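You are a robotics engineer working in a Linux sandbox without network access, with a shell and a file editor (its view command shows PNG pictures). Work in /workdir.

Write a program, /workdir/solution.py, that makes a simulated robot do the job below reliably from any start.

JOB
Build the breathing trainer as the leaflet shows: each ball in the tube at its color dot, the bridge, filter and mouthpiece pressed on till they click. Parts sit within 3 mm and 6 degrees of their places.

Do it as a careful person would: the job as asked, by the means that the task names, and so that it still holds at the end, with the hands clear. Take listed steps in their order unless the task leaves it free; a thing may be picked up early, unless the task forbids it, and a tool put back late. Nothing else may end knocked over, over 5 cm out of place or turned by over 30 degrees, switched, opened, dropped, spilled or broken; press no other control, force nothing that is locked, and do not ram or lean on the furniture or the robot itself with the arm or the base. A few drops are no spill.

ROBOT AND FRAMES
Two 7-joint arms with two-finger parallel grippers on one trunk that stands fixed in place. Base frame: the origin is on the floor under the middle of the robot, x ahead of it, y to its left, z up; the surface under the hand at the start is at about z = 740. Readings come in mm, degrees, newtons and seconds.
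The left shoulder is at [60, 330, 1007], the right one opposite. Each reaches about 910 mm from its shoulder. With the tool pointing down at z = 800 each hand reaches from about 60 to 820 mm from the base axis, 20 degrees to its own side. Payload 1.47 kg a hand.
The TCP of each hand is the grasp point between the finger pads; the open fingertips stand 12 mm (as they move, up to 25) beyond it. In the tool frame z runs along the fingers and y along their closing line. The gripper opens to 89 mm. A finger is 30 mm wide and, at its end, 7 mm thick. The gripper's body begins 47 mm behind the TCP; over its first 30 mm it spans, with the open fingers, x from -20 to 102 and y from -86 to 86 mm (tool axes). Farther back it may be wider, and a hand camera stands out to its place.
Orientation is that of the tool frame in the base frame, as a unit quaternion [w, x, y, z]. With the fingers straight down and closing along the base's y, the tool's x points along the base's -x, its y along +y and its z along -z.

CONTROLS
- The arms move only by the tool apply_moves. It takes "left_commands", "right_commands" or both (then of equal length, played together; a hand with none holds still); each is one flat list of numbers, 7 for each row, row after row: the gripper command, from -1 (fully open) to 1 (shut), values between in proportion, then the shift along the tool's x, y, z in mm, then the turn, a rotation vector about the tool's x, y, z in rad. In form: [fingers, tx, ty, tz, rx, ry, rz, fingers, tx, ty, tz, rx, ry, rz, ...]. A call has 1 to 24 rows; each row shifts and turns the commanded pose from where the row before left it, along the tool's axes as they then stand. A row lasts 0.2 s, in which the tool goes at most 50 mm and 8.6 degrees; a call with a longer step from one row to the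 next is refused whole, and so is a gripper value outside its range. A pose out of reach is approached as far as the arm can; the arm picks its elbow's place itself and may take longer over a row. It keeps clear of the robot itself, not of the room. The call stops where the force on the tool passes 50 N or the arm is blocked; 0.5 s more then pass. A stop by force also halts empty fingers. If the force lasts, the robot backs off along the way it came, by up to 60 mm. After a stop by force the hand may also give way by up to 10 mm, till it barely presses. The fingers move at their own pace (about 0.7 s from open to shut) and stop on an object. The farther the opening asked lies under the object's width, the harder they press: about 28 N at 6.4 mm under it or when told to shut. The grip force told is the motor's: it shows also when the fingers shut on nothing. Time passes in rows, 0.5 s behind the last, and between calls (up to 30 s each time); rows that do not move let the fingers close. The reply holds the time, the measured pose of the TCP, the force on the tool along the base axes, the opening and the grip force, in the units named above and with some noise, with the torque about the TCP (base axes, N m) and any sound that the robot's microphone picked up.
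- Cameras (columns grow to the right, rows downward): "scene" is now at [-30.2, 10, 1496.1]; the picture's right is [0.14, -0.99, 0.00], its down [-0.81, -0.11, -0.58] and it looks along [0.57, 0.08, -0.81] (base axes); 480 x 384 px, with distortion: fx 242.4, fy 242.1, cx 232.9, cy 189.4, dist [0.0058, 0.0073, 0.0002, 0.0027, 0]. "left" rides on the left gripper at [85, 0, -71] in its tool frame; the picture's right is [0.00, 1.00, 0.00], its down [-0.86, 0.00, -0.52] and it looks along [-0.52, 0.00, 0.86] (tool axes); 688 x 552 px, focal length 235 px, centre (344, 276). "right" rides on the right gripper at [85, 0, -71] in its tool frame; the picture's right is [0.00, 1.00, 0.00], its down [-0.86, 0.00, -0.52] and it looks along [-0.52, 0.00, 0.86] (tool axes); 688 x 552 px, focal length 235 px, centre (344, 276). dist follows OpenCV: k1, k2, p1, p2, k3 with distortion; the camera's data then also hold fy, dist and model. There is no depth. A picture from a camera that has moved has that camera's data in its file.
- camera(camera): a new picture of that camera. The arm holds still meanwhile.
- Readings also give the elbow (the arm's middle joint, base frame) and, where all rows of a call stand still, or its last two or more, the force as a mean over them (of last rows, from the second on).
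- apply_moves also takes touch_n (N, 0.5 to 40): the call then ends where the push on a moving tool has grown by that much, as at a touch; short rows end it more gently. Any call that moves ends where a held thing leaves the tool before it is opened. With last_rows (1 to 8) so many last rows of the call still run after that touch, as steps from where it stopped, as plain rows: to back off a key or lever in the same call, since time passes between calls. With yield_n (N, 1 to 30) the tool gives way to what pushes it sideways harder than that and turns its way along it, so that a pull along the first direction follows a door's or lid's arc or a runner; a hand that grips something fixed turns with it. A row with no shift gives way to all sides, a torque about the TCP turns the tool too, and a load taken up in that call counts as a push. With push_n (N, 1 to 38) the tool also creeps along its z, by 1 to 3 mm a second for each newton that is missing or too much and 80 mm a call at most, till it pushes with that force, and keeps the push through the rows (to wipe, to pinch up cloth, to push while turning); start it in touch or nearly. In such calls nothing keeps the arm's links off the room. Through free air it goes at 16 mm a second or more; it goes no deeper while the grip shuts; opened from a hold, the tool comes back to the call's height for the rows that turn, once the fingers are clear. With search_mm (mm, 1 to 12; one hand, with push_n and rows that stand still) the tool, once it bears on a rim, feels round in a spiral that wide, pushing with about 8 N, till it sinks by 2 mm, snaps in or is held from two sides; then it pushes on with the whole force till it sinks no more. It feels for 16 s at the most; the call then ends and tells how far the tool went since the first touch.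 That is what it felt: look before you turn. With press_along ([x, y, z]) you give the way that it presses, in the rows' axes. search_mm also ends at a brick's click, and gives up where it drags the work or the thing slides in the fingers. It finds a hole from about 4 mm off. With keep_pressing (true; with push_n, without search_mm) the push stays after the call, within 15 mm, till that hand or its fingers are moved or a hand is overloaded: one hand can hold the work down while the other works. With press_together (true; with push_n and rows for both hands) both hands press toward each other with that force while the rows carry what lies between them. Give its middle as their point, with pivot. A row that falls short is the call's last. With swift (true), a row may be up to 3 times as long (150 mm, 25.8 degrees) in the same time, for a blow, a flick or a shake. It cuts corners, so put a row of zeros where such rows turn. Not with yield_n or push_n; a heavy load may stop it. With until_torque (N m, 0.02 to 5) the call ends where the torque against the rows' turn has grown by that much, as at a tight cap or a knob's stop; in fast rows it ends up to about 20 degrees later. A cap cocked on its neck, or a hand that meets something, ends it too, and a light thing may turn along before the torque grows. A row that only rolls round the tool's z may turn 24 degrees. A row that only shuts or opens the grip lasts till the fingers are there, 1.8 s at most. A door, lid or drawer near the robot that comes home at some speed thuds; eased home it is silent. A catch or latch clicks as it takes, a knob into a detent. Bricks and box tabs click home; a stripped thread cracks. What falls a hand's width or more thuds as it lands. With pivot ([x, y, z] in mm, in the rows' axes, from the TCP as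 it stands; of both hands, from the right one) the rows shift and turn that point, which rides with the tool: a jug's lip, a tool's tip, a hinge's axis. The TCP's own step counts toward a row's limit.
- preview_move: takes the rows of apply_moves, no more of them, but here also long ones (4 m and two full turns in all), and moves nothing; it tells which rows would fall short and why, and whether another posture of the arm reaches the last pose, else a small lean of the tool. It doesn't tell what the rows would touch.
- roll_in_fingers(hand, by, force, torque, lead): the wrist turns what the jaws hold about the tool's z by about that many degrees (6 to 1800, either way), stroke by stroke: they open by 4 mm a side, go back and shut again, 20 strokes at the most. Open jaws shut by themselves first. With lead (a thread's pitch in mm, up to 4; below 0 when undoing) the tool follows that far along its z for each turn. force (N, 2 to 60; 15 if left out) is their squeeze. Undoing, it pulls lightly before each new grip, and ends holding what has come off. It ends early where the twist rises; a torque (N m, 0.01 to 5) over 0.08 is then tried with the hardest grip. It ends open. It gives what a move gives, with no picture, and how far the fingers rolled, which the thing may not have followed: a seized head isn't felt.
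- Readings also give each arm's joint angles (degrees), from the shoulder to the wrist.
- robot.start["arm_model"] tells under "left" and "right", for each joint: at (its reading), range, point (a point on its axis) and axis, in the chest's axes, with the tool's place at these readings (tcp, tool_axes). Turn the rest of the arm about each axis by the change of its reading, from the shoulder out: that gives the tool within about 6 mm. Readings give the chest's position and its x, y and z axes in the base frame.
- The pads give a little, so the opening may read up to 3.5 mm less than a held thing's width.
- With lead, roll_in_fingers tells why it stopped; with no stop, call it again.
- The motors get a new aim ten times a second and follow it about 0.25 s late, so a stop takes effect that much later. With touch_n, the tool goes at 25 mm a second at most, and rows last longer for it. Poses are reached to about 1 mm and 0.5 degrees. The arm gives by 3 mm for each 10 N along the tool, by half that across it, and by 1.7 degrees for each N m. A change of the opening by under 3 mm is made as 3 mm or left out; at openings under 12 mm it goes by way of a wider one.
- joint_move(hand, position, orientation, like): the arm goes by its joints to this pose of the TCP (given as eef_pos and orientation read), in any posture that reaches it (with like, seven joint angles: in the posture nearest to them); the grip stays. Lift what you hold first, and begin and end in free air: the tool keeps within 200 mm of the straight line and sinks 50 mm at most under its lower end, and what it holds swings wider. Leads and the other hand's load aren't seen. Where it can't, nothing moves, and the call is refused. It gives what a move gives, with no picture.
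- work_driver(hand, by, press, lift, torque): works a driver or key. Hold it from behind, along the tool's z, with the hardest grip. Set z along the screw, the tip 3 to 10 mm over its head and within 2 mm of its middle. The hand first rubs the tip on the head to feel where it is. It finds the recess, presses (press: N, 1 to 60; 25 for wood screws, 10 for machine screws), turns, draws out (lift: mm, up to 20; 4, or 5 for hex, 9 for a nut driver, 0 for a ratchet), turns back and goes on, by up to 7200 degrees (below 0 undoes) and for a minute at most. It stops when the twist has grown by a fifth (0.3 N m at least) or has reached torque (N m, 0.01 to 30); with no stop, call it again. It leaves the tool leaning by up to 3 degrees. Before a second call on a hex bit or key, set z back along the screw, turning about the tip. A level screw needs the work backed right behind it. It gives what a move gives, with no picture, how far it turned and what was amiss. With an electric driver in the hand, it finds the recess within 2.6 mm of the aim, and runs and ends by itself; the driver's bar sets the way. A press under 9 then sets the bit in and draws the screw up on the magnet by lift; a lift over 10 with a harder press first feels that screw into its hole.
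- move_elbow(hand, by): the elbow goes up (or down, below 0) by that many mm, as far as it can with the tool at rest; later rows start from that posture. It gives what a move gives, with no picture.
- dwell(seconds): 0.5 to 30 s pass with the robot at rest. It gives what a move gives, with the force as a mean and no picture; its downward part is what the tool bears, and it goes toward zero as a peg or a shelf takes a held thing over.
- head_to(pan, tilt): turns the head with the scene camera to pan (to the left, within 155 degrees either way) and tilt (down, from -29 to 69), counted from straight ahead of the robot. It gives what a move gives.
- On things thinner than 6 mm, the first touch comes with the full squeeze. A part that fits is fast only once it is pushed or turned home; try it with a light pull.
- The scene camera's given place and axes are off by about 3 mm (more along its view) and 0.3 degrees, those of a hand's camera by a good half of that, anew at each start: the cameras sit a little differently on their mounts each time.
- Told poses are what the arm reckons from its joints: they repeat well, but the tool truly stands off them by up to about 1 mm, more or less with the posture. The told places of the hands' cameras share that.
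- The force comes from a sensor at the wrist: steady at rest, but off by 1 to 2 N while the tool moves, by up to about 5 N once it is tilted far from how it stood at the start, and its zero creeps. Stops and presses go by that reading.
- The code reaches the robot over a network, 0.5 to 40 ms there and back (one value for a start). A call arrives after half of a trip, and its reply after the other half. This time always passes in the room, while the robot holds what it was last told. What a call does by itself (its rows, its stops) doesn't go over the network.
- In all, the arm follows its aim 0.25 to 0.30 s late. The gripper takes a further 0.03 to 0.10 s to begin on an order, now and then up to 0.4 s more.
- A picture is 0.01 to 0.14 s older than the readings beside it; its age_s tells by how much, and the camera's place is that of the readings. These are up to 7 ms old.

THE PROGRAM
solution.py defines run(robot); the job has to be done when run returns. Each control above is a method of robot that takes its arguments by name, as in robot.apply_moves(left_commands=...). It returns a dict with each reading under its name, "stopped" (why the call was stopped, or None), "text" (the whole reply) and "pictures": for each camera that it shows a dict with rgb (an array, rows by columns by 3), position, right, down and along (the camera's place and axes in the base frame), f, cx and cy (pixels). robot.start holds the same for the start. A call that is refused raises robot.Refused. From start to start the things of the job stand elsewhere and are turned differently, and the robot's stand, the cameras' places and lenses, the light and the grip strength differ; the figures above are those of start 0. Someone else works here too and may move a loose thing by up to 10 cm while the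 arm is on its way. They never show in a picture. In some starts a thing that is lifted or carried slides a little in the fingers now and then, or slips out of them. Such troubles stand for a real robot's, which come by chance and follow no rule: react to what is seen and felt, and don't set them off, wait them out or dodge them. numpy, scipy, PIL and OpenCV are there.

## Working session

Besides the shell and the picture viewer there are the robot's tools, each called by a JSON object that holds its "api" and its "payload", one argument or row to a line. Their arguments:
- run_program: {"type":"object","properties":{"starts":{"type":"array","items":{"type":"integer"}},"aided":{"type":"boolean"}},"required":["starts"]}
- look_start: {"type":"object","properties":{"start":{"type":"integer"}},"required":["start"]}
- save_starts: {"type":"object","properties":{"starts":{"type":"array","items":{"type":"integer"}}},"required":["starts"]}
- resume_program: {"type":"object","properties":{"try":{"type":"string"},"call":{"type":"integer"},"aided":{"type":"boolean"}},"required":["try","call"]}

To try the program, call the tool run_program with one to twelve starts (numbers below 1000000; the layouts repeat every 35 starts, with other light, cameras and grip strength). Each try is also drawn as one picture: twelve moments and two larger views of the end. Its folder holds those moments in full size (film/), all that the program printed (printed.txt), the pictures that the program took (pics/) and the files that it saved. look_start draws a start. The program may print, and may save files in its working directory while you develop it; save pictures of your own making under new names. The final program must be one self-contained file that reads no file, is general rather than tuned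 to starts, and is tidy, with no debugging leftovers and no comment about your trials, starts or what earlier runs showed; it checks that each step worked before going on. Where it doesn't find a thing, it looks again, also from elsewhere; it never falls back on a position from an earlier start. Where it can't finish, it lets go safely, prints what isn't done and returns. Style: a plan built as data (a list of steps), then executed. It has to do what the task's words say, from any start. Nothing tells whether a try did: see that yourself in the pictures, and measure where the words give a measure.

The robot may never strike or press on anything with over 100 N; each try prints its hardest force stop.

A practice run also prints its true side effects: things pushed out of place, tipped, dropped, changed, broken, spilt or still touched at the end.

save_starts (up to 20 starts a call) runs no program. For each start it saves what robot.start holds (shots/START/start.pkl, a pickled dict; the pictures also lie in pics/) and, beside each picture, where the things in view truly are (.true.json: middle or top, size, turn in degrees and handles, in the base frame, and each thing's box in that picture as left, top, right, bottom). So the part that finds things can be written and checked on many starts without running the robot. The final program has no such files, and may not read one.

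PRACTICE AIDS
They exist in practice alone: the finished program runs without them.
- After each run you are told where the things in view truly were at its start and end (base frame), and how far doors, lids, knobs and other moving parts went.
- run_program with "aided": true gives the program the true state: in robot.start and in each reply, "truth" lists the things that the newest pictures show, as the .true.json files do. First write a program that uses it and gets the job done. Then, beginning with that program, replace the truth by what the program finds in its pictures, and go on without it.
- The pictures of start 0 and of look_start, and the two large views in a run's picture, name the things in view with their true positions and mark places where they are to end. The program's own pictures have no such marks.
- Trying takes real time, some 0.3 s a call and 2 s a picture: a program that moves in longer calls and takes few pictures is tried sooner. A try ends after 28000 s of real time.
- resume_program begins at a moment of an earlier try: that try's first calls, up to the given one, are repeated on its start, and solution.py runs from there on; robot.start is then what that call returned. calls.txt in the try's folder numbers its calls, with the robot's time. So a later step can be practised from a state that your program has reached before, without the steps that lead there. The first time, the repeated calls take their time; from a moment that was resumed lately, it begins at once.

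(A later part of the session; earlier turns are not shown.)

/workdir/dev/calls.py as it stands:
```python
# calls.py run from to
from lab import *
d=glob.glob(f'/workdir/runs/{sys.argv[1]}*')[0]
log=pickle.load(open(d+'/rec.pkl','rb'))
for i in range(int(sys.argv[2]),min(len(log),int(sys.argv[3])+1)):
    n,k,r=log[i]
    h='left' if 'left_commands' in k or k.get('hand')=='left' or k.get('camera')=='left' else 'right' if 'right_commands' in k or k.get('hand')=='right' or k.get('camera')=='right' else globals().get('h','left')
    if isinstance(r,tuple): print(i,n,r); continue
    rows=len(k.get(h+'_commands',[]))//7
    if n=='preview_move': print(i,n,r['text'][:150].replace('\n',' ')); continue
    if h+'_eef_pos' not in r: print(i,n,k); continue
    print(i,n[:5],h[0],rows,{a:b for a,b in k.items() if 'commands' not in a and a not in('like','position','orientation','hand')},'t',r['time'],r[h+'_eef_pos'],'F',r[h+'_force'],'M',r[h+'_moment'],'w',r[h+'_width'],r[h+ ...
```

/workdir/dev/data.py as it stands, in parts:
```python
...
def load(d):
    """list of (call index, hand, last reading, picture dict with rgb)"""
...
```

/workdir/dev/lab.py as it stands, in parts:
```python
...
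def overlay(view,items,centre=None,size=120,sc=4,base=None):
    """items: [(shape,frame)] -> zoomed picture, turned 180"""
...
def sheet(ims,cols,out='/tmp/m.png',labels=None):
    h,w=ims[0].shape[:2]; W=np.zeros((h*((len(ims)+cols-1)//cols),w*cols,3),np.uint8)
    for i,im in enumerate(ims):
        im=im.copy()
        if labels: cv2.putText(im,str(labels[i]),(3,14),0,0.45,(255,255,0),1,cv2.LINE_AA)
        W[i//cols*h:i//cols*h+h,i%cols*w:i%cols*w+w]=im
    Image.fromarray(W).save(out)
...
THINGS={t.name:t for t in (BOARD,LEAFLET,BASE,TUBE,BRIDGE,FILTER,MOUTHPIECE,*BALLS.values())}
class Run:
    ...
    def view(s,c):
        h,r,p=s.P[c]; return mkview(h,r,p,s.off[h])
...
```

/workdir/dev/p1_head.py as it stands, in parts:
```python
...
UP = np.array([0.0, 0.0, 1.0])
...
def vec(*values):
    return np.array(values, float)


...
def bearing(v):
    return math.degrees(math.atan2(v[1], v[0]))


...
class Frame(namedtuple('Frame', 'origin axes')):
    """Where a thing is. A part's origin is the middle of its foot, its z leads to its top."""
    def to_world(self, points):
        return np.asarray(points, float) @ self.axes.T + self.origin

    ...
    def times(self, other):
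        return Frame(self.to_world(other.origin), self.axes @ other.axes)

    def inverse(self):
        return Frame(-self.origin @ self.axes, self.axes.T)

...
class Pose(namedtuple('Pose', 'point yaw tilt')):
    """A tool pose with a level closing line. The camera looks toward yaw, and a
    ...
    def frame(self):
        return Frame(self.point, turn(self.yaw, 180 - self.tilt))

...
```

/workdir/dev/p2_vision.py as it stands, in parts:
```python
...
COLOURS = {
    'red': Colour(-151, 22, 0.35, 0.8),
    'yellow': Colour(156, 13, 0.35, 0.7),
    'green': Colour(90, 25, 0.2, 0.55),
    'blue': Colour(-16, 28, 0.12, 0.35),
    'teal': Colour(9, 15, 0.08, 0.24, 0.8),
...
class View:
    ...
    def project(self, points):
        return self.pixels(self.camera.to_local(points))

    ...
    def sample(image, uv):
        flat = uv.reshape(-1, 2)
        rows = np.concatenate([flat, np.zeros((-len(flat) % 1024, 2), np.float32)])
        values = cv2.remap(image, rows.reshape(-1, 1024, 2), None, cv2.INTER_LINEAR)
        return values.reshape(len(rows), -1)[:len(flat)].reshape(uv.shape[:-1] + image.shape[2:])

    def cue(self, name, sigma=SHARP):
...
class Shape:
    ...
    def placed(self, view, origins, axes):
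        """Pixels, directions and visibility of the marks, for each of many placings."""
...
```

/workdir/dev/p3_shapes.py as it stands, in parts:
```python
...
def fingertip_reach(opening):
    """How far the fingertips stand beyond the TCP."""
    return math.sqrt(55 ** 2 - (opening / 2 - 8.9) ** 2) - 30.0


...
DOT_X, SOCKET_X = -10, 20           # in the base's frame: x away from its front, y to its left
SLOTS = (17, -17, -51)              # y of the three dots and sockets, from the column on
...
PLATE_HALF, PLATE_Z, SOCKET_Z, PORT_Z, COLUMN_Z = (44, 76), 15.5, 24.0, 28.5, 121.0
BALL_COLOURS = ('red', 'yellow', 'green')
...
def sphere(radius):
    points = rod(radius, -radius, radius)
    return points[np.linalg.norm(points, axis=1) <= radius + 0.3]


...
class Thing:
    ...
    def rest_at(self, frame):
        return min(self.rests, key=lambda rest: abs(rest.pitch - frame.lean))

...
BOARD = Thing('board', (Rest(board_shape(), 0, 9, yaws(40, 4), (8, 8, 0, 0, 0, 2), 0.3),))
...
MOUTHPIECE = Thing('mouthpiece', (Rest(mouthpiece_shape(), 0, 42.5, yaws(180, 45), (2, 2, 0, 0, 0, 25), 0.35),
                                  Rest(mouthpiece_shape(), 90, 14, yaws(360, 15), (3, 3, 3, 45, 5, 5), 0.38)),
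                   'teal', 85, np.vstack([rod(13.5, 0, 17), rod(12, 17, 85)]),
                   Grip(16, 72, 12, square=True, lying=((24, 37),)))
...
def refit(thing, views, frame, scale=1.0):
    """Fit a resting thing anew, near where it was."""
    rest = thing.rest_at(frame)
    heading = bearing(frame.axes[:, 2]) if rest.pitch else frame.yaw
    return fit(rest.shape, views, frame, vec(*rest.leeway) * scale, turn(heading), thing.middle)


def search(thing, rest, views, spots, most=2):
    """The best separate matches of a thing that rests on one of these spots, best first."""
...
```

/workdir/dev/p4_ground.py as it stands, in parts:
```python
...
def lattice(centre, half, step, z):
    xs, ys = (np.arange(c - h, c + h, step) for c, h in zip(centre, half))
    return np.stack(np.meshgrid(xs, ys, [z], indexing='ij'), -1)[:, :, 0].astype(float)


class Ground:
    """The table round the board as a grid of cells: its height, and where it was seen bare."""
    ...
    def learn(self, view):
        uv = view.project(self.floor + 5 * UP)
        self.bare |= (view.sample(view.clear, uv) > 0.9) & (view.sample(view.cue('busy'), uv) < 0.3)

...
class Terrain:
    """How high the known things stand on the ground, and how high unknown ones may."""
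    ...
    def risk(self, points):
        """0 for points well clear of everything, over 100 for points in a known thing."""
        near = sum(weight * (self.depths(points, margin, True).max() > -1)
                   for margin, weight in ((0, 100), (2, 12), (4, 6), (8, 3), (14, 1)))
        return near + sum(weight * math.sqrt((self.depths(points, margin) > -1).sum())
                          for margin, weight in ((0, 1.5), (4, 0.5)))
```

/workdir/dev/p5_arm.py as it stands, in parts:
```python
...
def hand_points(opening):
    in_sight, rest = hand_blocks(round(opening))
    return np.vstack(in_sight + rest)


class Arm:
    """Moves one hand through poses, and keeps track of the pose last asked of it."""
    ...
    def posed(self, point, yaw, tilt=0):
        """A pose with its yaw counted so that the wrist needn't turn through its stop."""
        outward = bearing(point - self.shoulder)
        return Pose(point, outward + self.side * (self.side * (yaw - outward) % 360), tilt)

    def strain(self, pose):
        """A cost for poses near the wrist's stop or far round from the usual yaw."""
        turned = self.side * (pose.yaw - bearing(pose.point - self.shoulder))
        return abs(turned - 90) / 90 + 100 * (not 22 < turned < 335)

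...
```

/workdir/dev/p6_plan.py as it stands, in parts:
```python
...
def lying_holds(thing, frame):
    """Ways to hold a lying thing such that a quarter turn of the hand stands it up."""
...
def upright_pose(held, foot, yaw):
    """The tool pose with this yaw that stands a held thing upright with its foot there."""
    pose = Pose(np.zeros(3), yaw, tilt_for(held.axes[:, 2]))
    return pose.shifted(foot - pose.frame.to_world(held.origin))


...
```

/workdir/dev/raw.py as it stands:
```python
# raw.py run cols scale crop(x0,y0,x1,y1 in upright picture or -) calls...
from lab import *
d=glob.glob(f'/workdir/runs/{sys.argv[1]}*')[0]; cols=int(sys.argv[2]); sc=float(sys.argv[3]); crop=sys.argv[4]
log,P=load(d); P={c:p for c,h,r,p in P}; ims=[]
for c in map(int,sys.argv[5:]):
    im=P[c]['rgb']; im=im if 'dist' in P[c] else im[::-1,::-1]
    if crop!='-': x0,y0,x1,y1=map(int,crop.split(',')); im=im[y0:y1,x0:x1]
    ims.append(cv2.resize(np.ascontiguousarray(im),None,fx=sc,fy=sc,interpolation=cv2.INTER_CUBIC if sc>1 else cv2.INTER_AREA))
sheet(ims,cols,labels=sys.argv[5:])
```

```bash
cd /workdir && cat > dev/show.py <<'E'
# show.py cols size scale run:call[:name] ...   overlays the last single-view fits made at that call
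from lab import *
cols=int(sys.argv[1]); size=int(sys.argv[2]); sc=float(sys.argv[3]); RR={}; ims=[]
for a in sys.argv[4:]:
    w=a.split(':'); R=RR.setdefault(w[0],None) or Run(w[0]); RR[w[0]]=R; c=int(w[1]); v=R.view(c)
    F={}
    for call,name,n,cam,g,f,s in R.fits:
        if call==c and n==1 and name and (len(w)<3 or any(x in name for x in w[2].split(','))):
            if name not in F or (name!='base' and s>F[name][1]+0.07): F[name]=(Frame(*f),s)
    items=[(THINGS[n].rest_at(f).shape,f) for n,(f,s) in F.items()]
    uv=np.vstack([sh.placed(v,f.origin[None],f.axes[None])[0][0] for sh,f in items]) if items else np.array([[344,276.]])
    ims.append(overlay(v,items,centre=((uv.min(0)+uv.max(0))/2).clip(size/2,np.array([688,552])-size/2),size=size,sc=sc))
sheet(ims,cols,labels=sys.argv[4:])
E
dev/py dev/show.py 2 260 2.5 011_start72:181 011_start72:234 011_start73:222 011_start73:262
```

```text
(no output)
```

View /tmp/m.png

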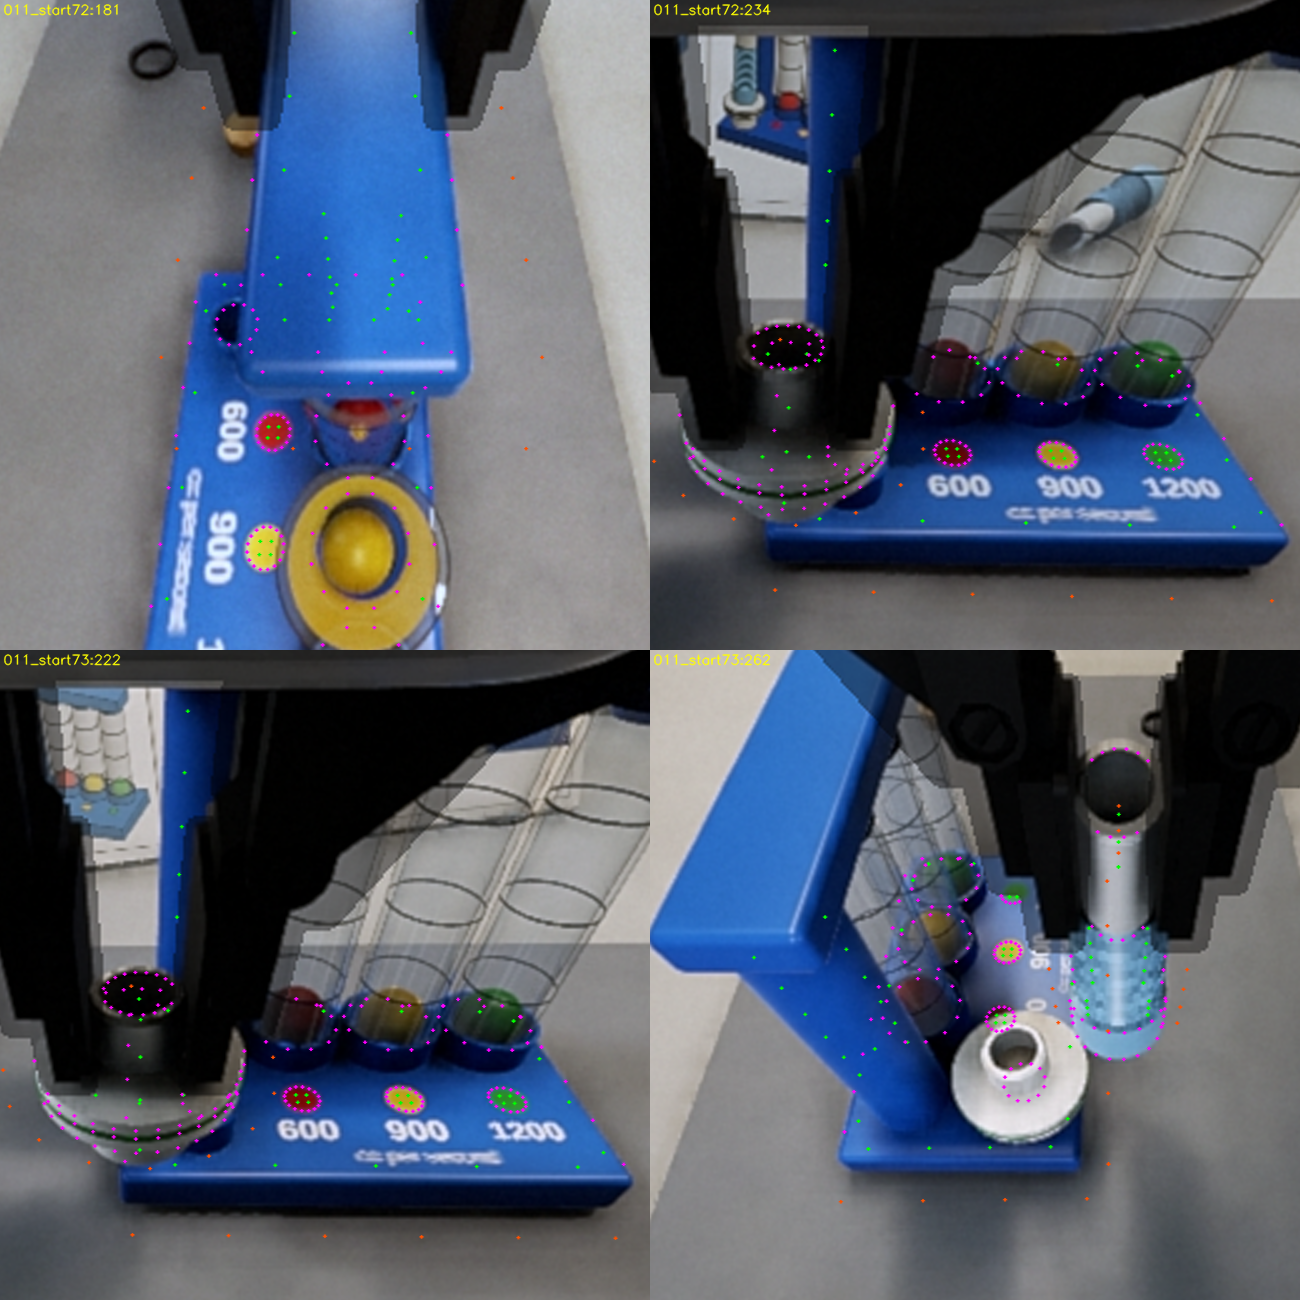

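```bash
cd /workdir && grep -e "found mouth" runs/011_start72/dbg.txt; dev/py dev/calls.py 011_start72 264 268; python - <<'E'
import pickle
log=pickle.load(open('/workdir/runs/011_start72/rec.pkl','rb'))
print([i for i,(n,k,r) in enumerate(log) if n=='camera'])
E
dev/py dev/raw.py 011_start72 2 0.93 - 19 103 283 287
```

```text
[23]   found mouthpiece [ 530.73 -203.69  766.99] 91.4 0.57
[287]   found mouthpiece [ 665.65 -145.52  752.52] 88.03 0.55
[308]   found mouthpiece [ 664.82 -146.79  754.72] 91.85 0.56
[329]   found mouthpiece [ 662.   -144.32  754.99] 89.12 0.57
[350]   found mouthpiece [ 665.13 -145.31  753.01] 88.49 0.55
264 apply r 1 {} t 319.1 [429.6, 16.3, 863.5] F [0.1, 0.7, -0.3] M [-0.1, 0.01, 0.0] w 89.0 0.1  
265 dwell r 0 {'seconds': 0.5} t 320.1 [429.6, 16.2, 863.5] F [0.2, 0.6, -0.2] M [-0.09, 0.02, 0.01] w 89.0 0.0  
266 camera {'camera': 'right'}
267 apply r 3 {} t 321.5 [429.8, 15.8, 889.1] F [0.4, 0.7, 0.0] M [-0.1, 0.05, -0.01] w 89.0 0.0  
268 apply r 1 {} t 322.2 [429.4, 16.0, 888.7] F [0.1, 0.6, -0.1] M [-0.1, 0.01, -0.01] w 89.0 0.0  
[3, 8, 12, 19, 23, 29, 38, 49, 53, 62, 73, 77, 86, 97, 103, 111, 120, 126, 134, 143, 149, 157, 166, 172, 181, 219, 225, 234, 266, 272, 276, 283, 287, 293, 297, 304, 308, 314, 318, 325, 329, 335, 339, 346, 350]
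```

View /tmp/m.png

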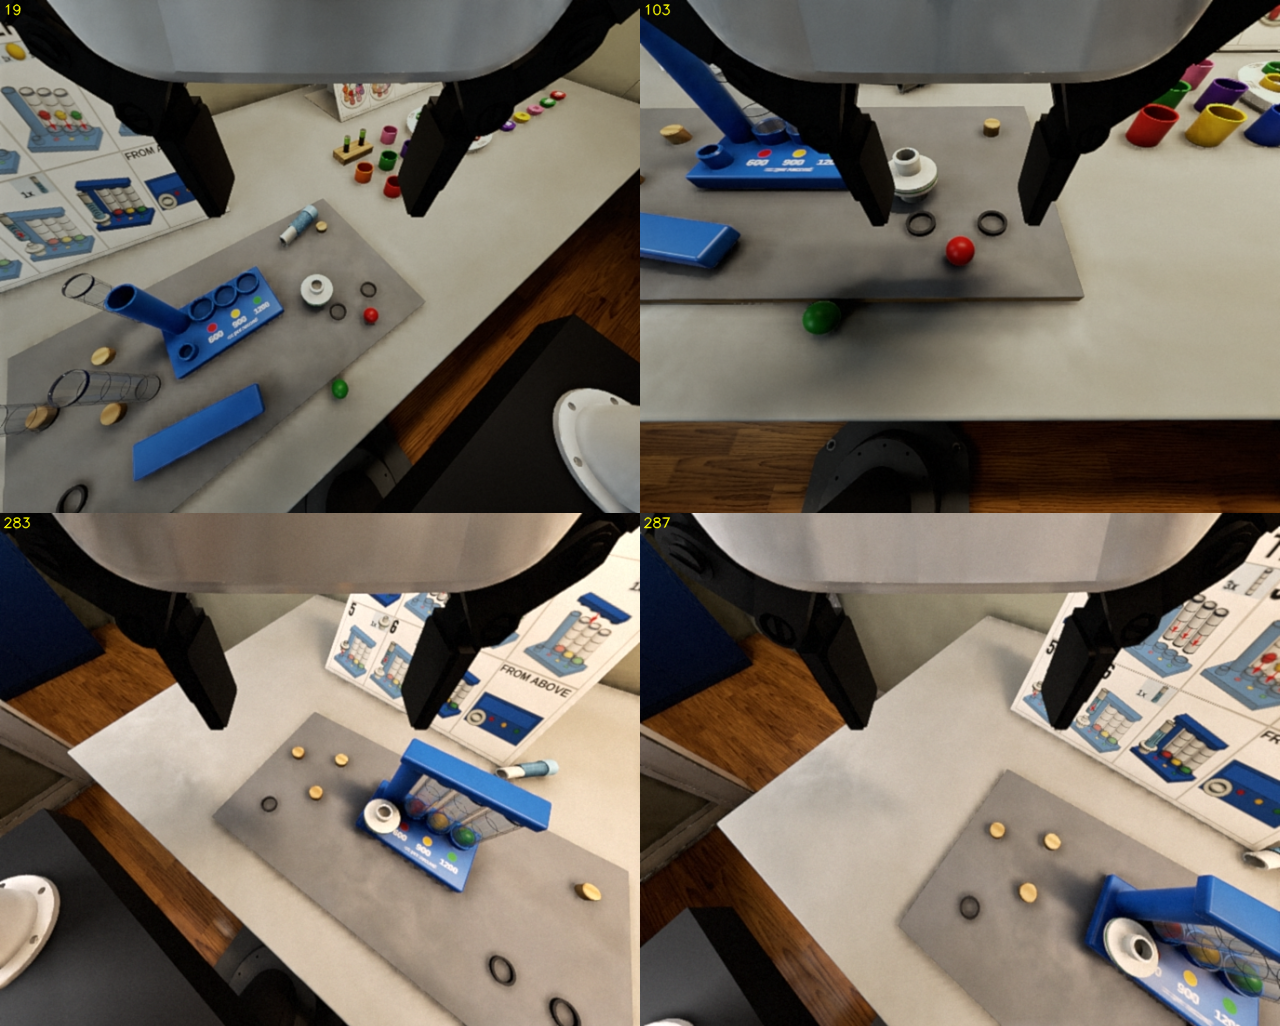

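```bash
cd /workdir && cat > /tmp/t6.py <<'E'
from lab import *
R=Run('011_start72'); V=[R.view(c) for c in (8,12,19,23)]
board=refit(BOARD,V,Frame(vec(437,-30,749),np.eye(3)),0.4).frame
G=Ground(board,None)
for v in V: G.learn(v)
m=search(MOUTHPIECE,MOUTHPIECE.rests[1],V,lattice((530,-204),(15,15),5,749),1)[0]; f=m.frame; print(f,m.score)
body=f.to_world(MOUTHPIECE.body); T=Terrain(G,[],body)
class Rb: start={}
arm=Arm(Rb,'right')
for cost,end,width,along,yaw,tilt,(shift,bite) in lying_holds(MOUTHPIECE,f):
    contact = vec(shift, 0, fingertip_reach(width) - bite)
    point = end.to_world(along * UP) - Pose(np.zeros(3), yaw, tilt).frame.to_world(contact)
    pose = arm.posed(point, yaw, tilt); held = pose.frame.inverse().times(end)
    up=upright_pose(held, np.zeros(3), 0)
    print(round(cost,1),round(yaw),tilt,contact,'up tilt',round(up.tilt),'low',up.frame.to_world(hand_points(width))[:, 2].min().round(),'grasp low',pose.frame.to_world(hand_points(width))[:,2].min().round(1),'risk',round(T.risk(pose.frame.to_world(hand_points(width+16)))),round(arm.strain(pose),1))
E
dev/py /tmp/t6.py
```

```text
Frame(origin=array([ 545.28, -243.61,  768.02]), axes=array([[-0.94, -0.06, -0.34],
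       [-0.34,  0.  ,  0.94],
       [-0.05,  1.  , -0.02]])) 0.5733193159103394
1.7 -70 55 [ 8.29  0.   15.32] up tilt -36 low 15.0 grasp low 741.6 risk 142 0.1
4.2 -70 55 [ 9.81  0.   17.5 ] up tilt -36 low 16.0 grasp low 744.1 risk 140 0.1
1.7 110 -55 [-8.29  0.   15.32] up tilt 36 low 15.0 grasp low 756.2 risk 10 1.9
4.2 110 -55 [-9.81  0.   17.5 ] up tilt 36 low 16.0 grasp low 758.7 risk 7 1.9
0.7 -70 45 [ 7.22  0.   17.13] up tilt -46 low 16.0 grasp low 756.2 risk 10 0.1
3.2 -70 45 [ 8.99  0.   18.9 ] up tilt -46 low 15.0 grasp low 758.7 risk 7 0.1
0.7 110 -45 [-7.22  0.   17.13] up tilt 46 low 16.0 grasp low 756.2 risk 10 1.9
3.2 110 -45 [-8.99  0.   18.9 ] up tilt 46 low 15.0 grasp low 758.7 risk 7 1.9
0.3 -70 35 [ 5.41  0.   18.2 ] up tilt -56 low 16.0 grasp low 756.2 risk 9 0.1
2.8 -70 35 [ 7.59  0.   19.72] up tilt -56 low 15.0 grasp low 758.7 risk 7 0.1
0.3 110 -35 [-5.41  0.   18.2 ] up tilt 56 low -1.0 grasp low 756.2 risk 9 1.9
2.8 110 -35 [-7.59  0.   19.72] up tilt 56 low -2.0 grasp low 758.7 risk 7 1.9
1.3 -70 25 [ 1.99  0.   18.84] up tilt -66 low 19.0 grasp low 756.2 risk 8 0.1
3.8 -70 25 [ 4.94  0.   20.22] up tilt -66 low 17.0 grasp low 758.7 risk 7 0.1
1.3 110 -25 [-1.99  0.   18.84] up tilt 66 low -22.0 grasp low 756.2 risk 8 1.9
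3.8 110 -25 [-4.94  0.   20.22] up tilt 66 low -24.0 grasp low 758.7 risk 7 1.9
2.6 -70 12 [ 0.    0.   16.86] up tilt -79 low -2.0 grasp low 756.2 risk 12 0.1
5.1 -70 12 [ 0.    0.   19.41] up tilt -79 low -2.0 grasp low 758.7 risk 8 0.1
2.6 110 -12 [ 0.    0.   16.86] up tilt 79 low -53.0 grasp low 756.2 risk 12 1.9
5.1 110 -12 [ 0.    0.   19.41] up tilt 79 low -52.0 grasp low 758.7 risk 8 1.9
3.8 -70 0 [ 0.    0.   13.91] up tilt -91 low -25.0 grasp low 756.2 risk 17 0.1
6.3 -70 0 [ 0.    0.   16.41] up tilt -91 low -25.0 grasp low 758.7 risk 12 0.1
3.8 110 0 [ 0.    0.   13.91] up tilt 91 low -79.0 grasp low 756.2 risk 17 1.9
6.3 110 0 [ 0.    0.   16.41] up tilt 91 low -79.0 grasp low 758.7 risk 12 1.9
```

```bash
cd /workdir && dev/py dev/show.py 4 110 3 011_start72:120 011_start72:143 011_start72:166 011_start73:120 011_start73:143 011_start73:166 011_start73:49 011_start73:97
```

```text
(no output)
```

View /tmp/m.png

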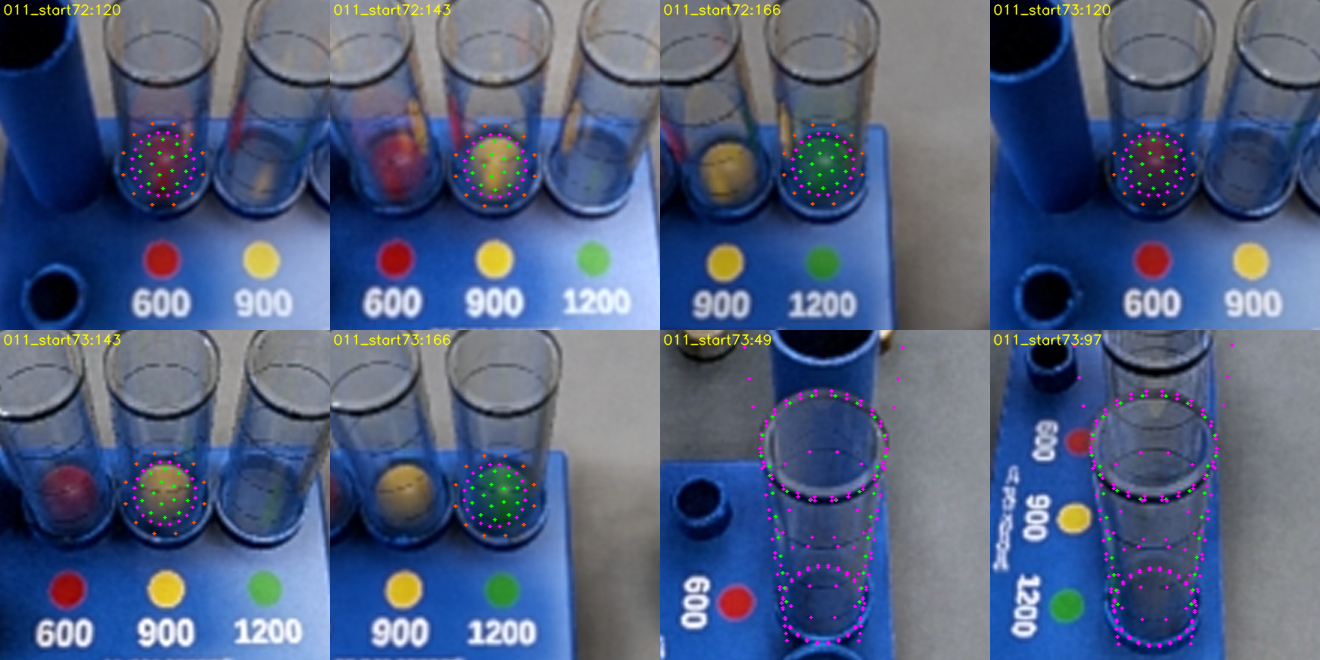

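```bash
cd /workdir && cat > /tmp/t7.py <<'E'
from lab import *
for key in ('011_start72','011_start73'):
    R=Run(key)
    for c in (97,111,120,134,143,157,166,219 if '72' in key else 202,234 if '72' in key else 222):
        v=R.view(c); b=[Frame(*f) for call,name,n,cam,g,f,s in R.fits if name=='base' and call<=c][-1]
        out=[]
        for y,col in zip(SLOTS,BALL_COLOURS):
            pts=b.to_world(sphere(5)[::3]+(SOCKET_X,y,PLATE_Z+12)); uv=v.project(pts)
            ch=np.median(v.sample(v.cue('chroma'),uv),axis=0); h=np.radians(COLOURS[col].hue)
            out.append(f"{col[0]} hue {bearing(ch):5.0f} tint {np.linalg.norm(ch):.2f} proj {ch@[np.cos(h),np.sin(h)]:5.2f} clear {v.sample(v.clear,uv).mean():.1f}")
        print(key[-2:],c,' | '.join(out))
E
dev/py /tmp/t7.py
```

```text
72 97 r hue   -23 tint 0.15 proj -0.09 clear 1.0 | y hue   -18 tint 0.39 proj -0.39 clear 1.0 | g hue   -16 tint 0.49 proj -0.13 clear 1.0
72 111 r hue   -13 tint 0.76 proj -0.56 clear 1.0 | y hue   -12 tint 0.72 proj -0.70 clear 1.0 | g hue   -11 tint 0.73 proj -0.14 clear 1.0
72 120 r hue  -123 tint 0.68 proj  0.60 clear 1.0 | y hue   -13 tint 0.60 proj -0.59 clear 1.0 | g hue   -13 tint 0.51 proj -0.12 clear 1.0
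72 134 r hue  -138 tint 0.88 proj  0.85 clear 1.0 | y hue   -12 tint 0.75 proj -0.73 clear 1.0 | g hue   -11 tint 0.74 proj -0.14 clear 1.0
72 143 r hue  -121 tint 0.68 proj  0.59 clear 1.0 | y hue   168 tint 0.57 proj  0.56 clear 1.0 | g hue   -11 tint 0.61 proj -0.11 clear 1.0
72 157 r hue  -140 tint 0.90 proj  0.88 clear 1.0 | y hue   165 tint 0.78 proj  0.77 clear 1.0 | g hue   -11 tint 0.85 proj -0.16 clear 1.0
72 166 r hue  -129 tint 0.68 proj  0.63 clear 1.0 | y hue   169 tint 0.62 proj  0.60 clear 1.0 | g hue    53 tint 0.74 proj  0.59 clear 1.0
72 219 r hue    -3 tint 1.24 proj -1.05 clear 1.0 | y hue    -3 tint 1.25 proj -1.16 clear 1.0 | g hue    -3 tint 1.00 proj -0.06 clear 1.0
72 234 r hue  -137 tint 0.39 proj  0.38 clear 1.0 | y hue   164 tint 0.55 proj  0.55 clear 1.0 | g hue    71 tint 0.45 proj  0.43 clear 1.0
73 97 r hue   -13 tint 0.26 proj -0.20 clear 1.0 | y hue   -15 tint 0.44 proj -0.44 clear 1.0 | g hue   -13 tint 0.54 proj -0.12 clear 1.0
73 111 r hue   -11 tint 0.78 proj -0.60 clear 1.0 | y hue   -12 tint 0.71 proj -0.70 clear 1.0 | g hue   -12 tint 0.71 proj -0.14 clear 1.0
73 120 r hue  -103 tint 0.54 proj  0.36 clear 1.0 | y hue   -13 tint 0.62 proj -0.60 clear 1.0 | g hue   -13 tint 0.49 proj -0.11 clear 1.0
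73 134 r hue  -133 tint 0.77 proj  0.73 clear 1.0 | y hue   -11 tint 0.85 proj -0.82 clear 1.0 | g hue   -10 tint 0.73 proj -0.12 clear 1.0
73 143 r hue  -108 tint 0.57 proj  0.42 clear 1.0 | y hue   173 tint 0.44 proj  0.42 clear 1.0 | g hue   -11 tint 0.66 proj -0.13 clear 1.0
73 157 r hue  -136 tint 0.87 proj  0.84 clear 1.0 | y hue   168 tint 0.72 proj  0.71 clear 1.0 | g hue    -8 tint 0.79 proj -0.11 clear 1.0
73 166 r hue  -120 tint 0.64 proj  0.55 clear 1.0 | y hue   172 tint 0.46 proj  0.44 clear 1.0 | g hue    56 tint 0.75 proj  0.62 clear 1.0
73 202 r hue    -3 tint 1.27 proj -1.07 clear 1.0 | y hue    -3 tint 1.32 proj -1.23 clear 1.0 | g hue    -4 tint 0.98 proj -0.06 clear 1.0
73 222 r hue  -142 tint 0.52 proj  0.51 clear 1.0 | y hue   164 tint 0.59 proj  0.59 clear 1.0 | g hue    80 tint 0.44 proj  0.43 clear 1.0
```

```bash
cd /workdir && for s in 72 73; do grep -e press runs/011_start$s/dbg.txt | grep -B2 snap; done; grep press runs/011_start73/dbg.txt | sed -n 1,30p; dev/py dev/calls.py 011_start73 192 200
```

```text
[209] press [2.95 1.99 0.86] [-3.3  4.  22.8] 
[210] press [2.95 1.99 0.66] [-2.1  3.9 24.1] 
[211] press [2.35 1.99 0.06] [-3.4  4.1 26.4] heard: snap
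--
[256] press [-0.88  0.04 -0.07] [-3.5 -4.6 22.6] 
[257] press [-0.88  0.04 -0.07] [-3.5 -3.8 23.8] 
[258] press [-0.98 -0.06 -1.07] [-4.7 -4.9 25.8] heard: snap
[192] press [1.98 0.74 0.11] [-2.   3.6 15.6] 
[193] press [ 1.98  0.84 -0.09] [-1.2  2.7 16.1] 
[194] press [ 1.78  1.14 -0.99] [-4.1  5.1 19.6] heard: snap
--
[239] press [ 0.47  0.79 -0.33] [-2.4 -4.3 31. ] 
[240] press [ 0.57  0.69 -0.43] [-2.1 -3.2 32.1] 
[241] press [ 0.27  0.59 -1.53] [-2.7 -3.5 32.3] heard: snap
[186] press [0.78 1.14 1.61] [1.1 2.3 2.3] 
[187] press [1.48 1.04 1.21] [0.6 2.1 5.4] 
[188] press [1.68 0.84 0.61] [0.9 2.1 6.8] 
[189] press [1.68 0.74 0.31] [0.5 2.5 8.7] 
[190] press [1.68 0.74 0.21] [ 0.1  1.6 10.5] 
[191] press [1.78 0.84 0.31] [-1.1  2.9 13.9] 
[192] press [1.98 0.74 0.11] [-2.   3.6 15.6] 
[193] press [ 1.98  0.84 -0.09] [-1.2  2.7 16.1] 
[194] press [ 1.78  1.14 -0.99] [-4.1  5.1 19.6] heard: snap
[227] press [ 0.77 -0.01  1.07] [-0.4  0.   2.5] 
[228] press [0.57 0.29 0.87] [-0.9 -0.5  6.1] 
[229] press [0.57 0.29 0.87] [-1.6 -1.   8. ] 
[230] press [0.47 0.39 0.77] [-2.6 -2.9 11.8] 
[231] press [0.47 0.79 1.17] [-3.  -3.7 13.7] 
[232] press [0.37 0.59 0.97] [-2.2 -3.7 16.3] 
[233] press [0.37 0.69 0.97] [-2.6 -4.2 18.5] 
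[234] press [0.37 0.69 0.97] [-2.5 -3.3 19.7] 
[235] press [0.37 0.69 0.87] [-2.2 -4.3 23. ] 
[236] press [0.27 0.59 0.17] [-2.4 -4.8 24.3] 
[237] press [ 0.37  0.59 -0.23] [-2.4 -4.  25.3] 
[238] press [ 0.47  0.69 -0.33] [-2.9 -4.9 28.2] 
[239] press [ 0.47  0.79 -0.33] [-2.4 -4.3 31. ] 
[240] press [ 0.57  0.69 -0.43] [-2.1 -3.2 32.1] 
[241] press [ 0.27  0.59 -1.53] [-2.7 -3.5 32.3] heard: snap
192 apply l 3 {} t 237.8 [478.0, 17.0, 892.3] F [-2.0, 3.6, 15.9] M [0.11, 0.34, 0.0] w 31.9 27.6  
193 apply l 3 {} t 239.0 [478.0, 17.1, 892.1] F [-1.2, 2.7, 16.4] M [0.07, 0.32, 0.0] w 31.9 27.4  
194 apply l 3 {} t 240.1 [477.8, 17.4, 891.2] F [-4.1, 5.1, 19.9] M [0.19, 0.3, -0.01] w 31.9 27.9  ['heard: snap']
195 dwell l 0 {'seconds': 0.5} t 241.1 [477.8, 17.4, 891.2] F [-3.8, 4.9, 19.9] M [0.19, 0.3, -0.01] w 31.9 27.5  
196 apply l 2 {} t 242.0 [477.6, 17.4, 891.2] F [2.5, -1.1, 7.4] M [0.15, 0.14, 0.0] w 31.9 28.0  
197 apply l 1 {} t 243.3 [477.5, 17.3, 891.2] F [0.0, 0.2, 0.4] M [-0.04, 0.02, 0.0] w 43.7 0.1  
198 apply l 3 {} t 244.5 [475.9, 19.1, 916.3] F [0.1, 0.1, 0.0] M [-0.04, 0.04, 0.0] w 43.7 0.1  
199 apply l 1 {} t 245.2 [476.3, 19.9, 939.5] F [0.0, 0.3, 0.2] M [-0.05, 0.01, 0.0] w 43.7 0.0  
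200 apply l 1 {} t 246.3 [475.8, 19.5, 939.8] F [0.0, 0.0, 0.4] M [-0.02, 0.02, 0.0] w 88.9 0.0  
```

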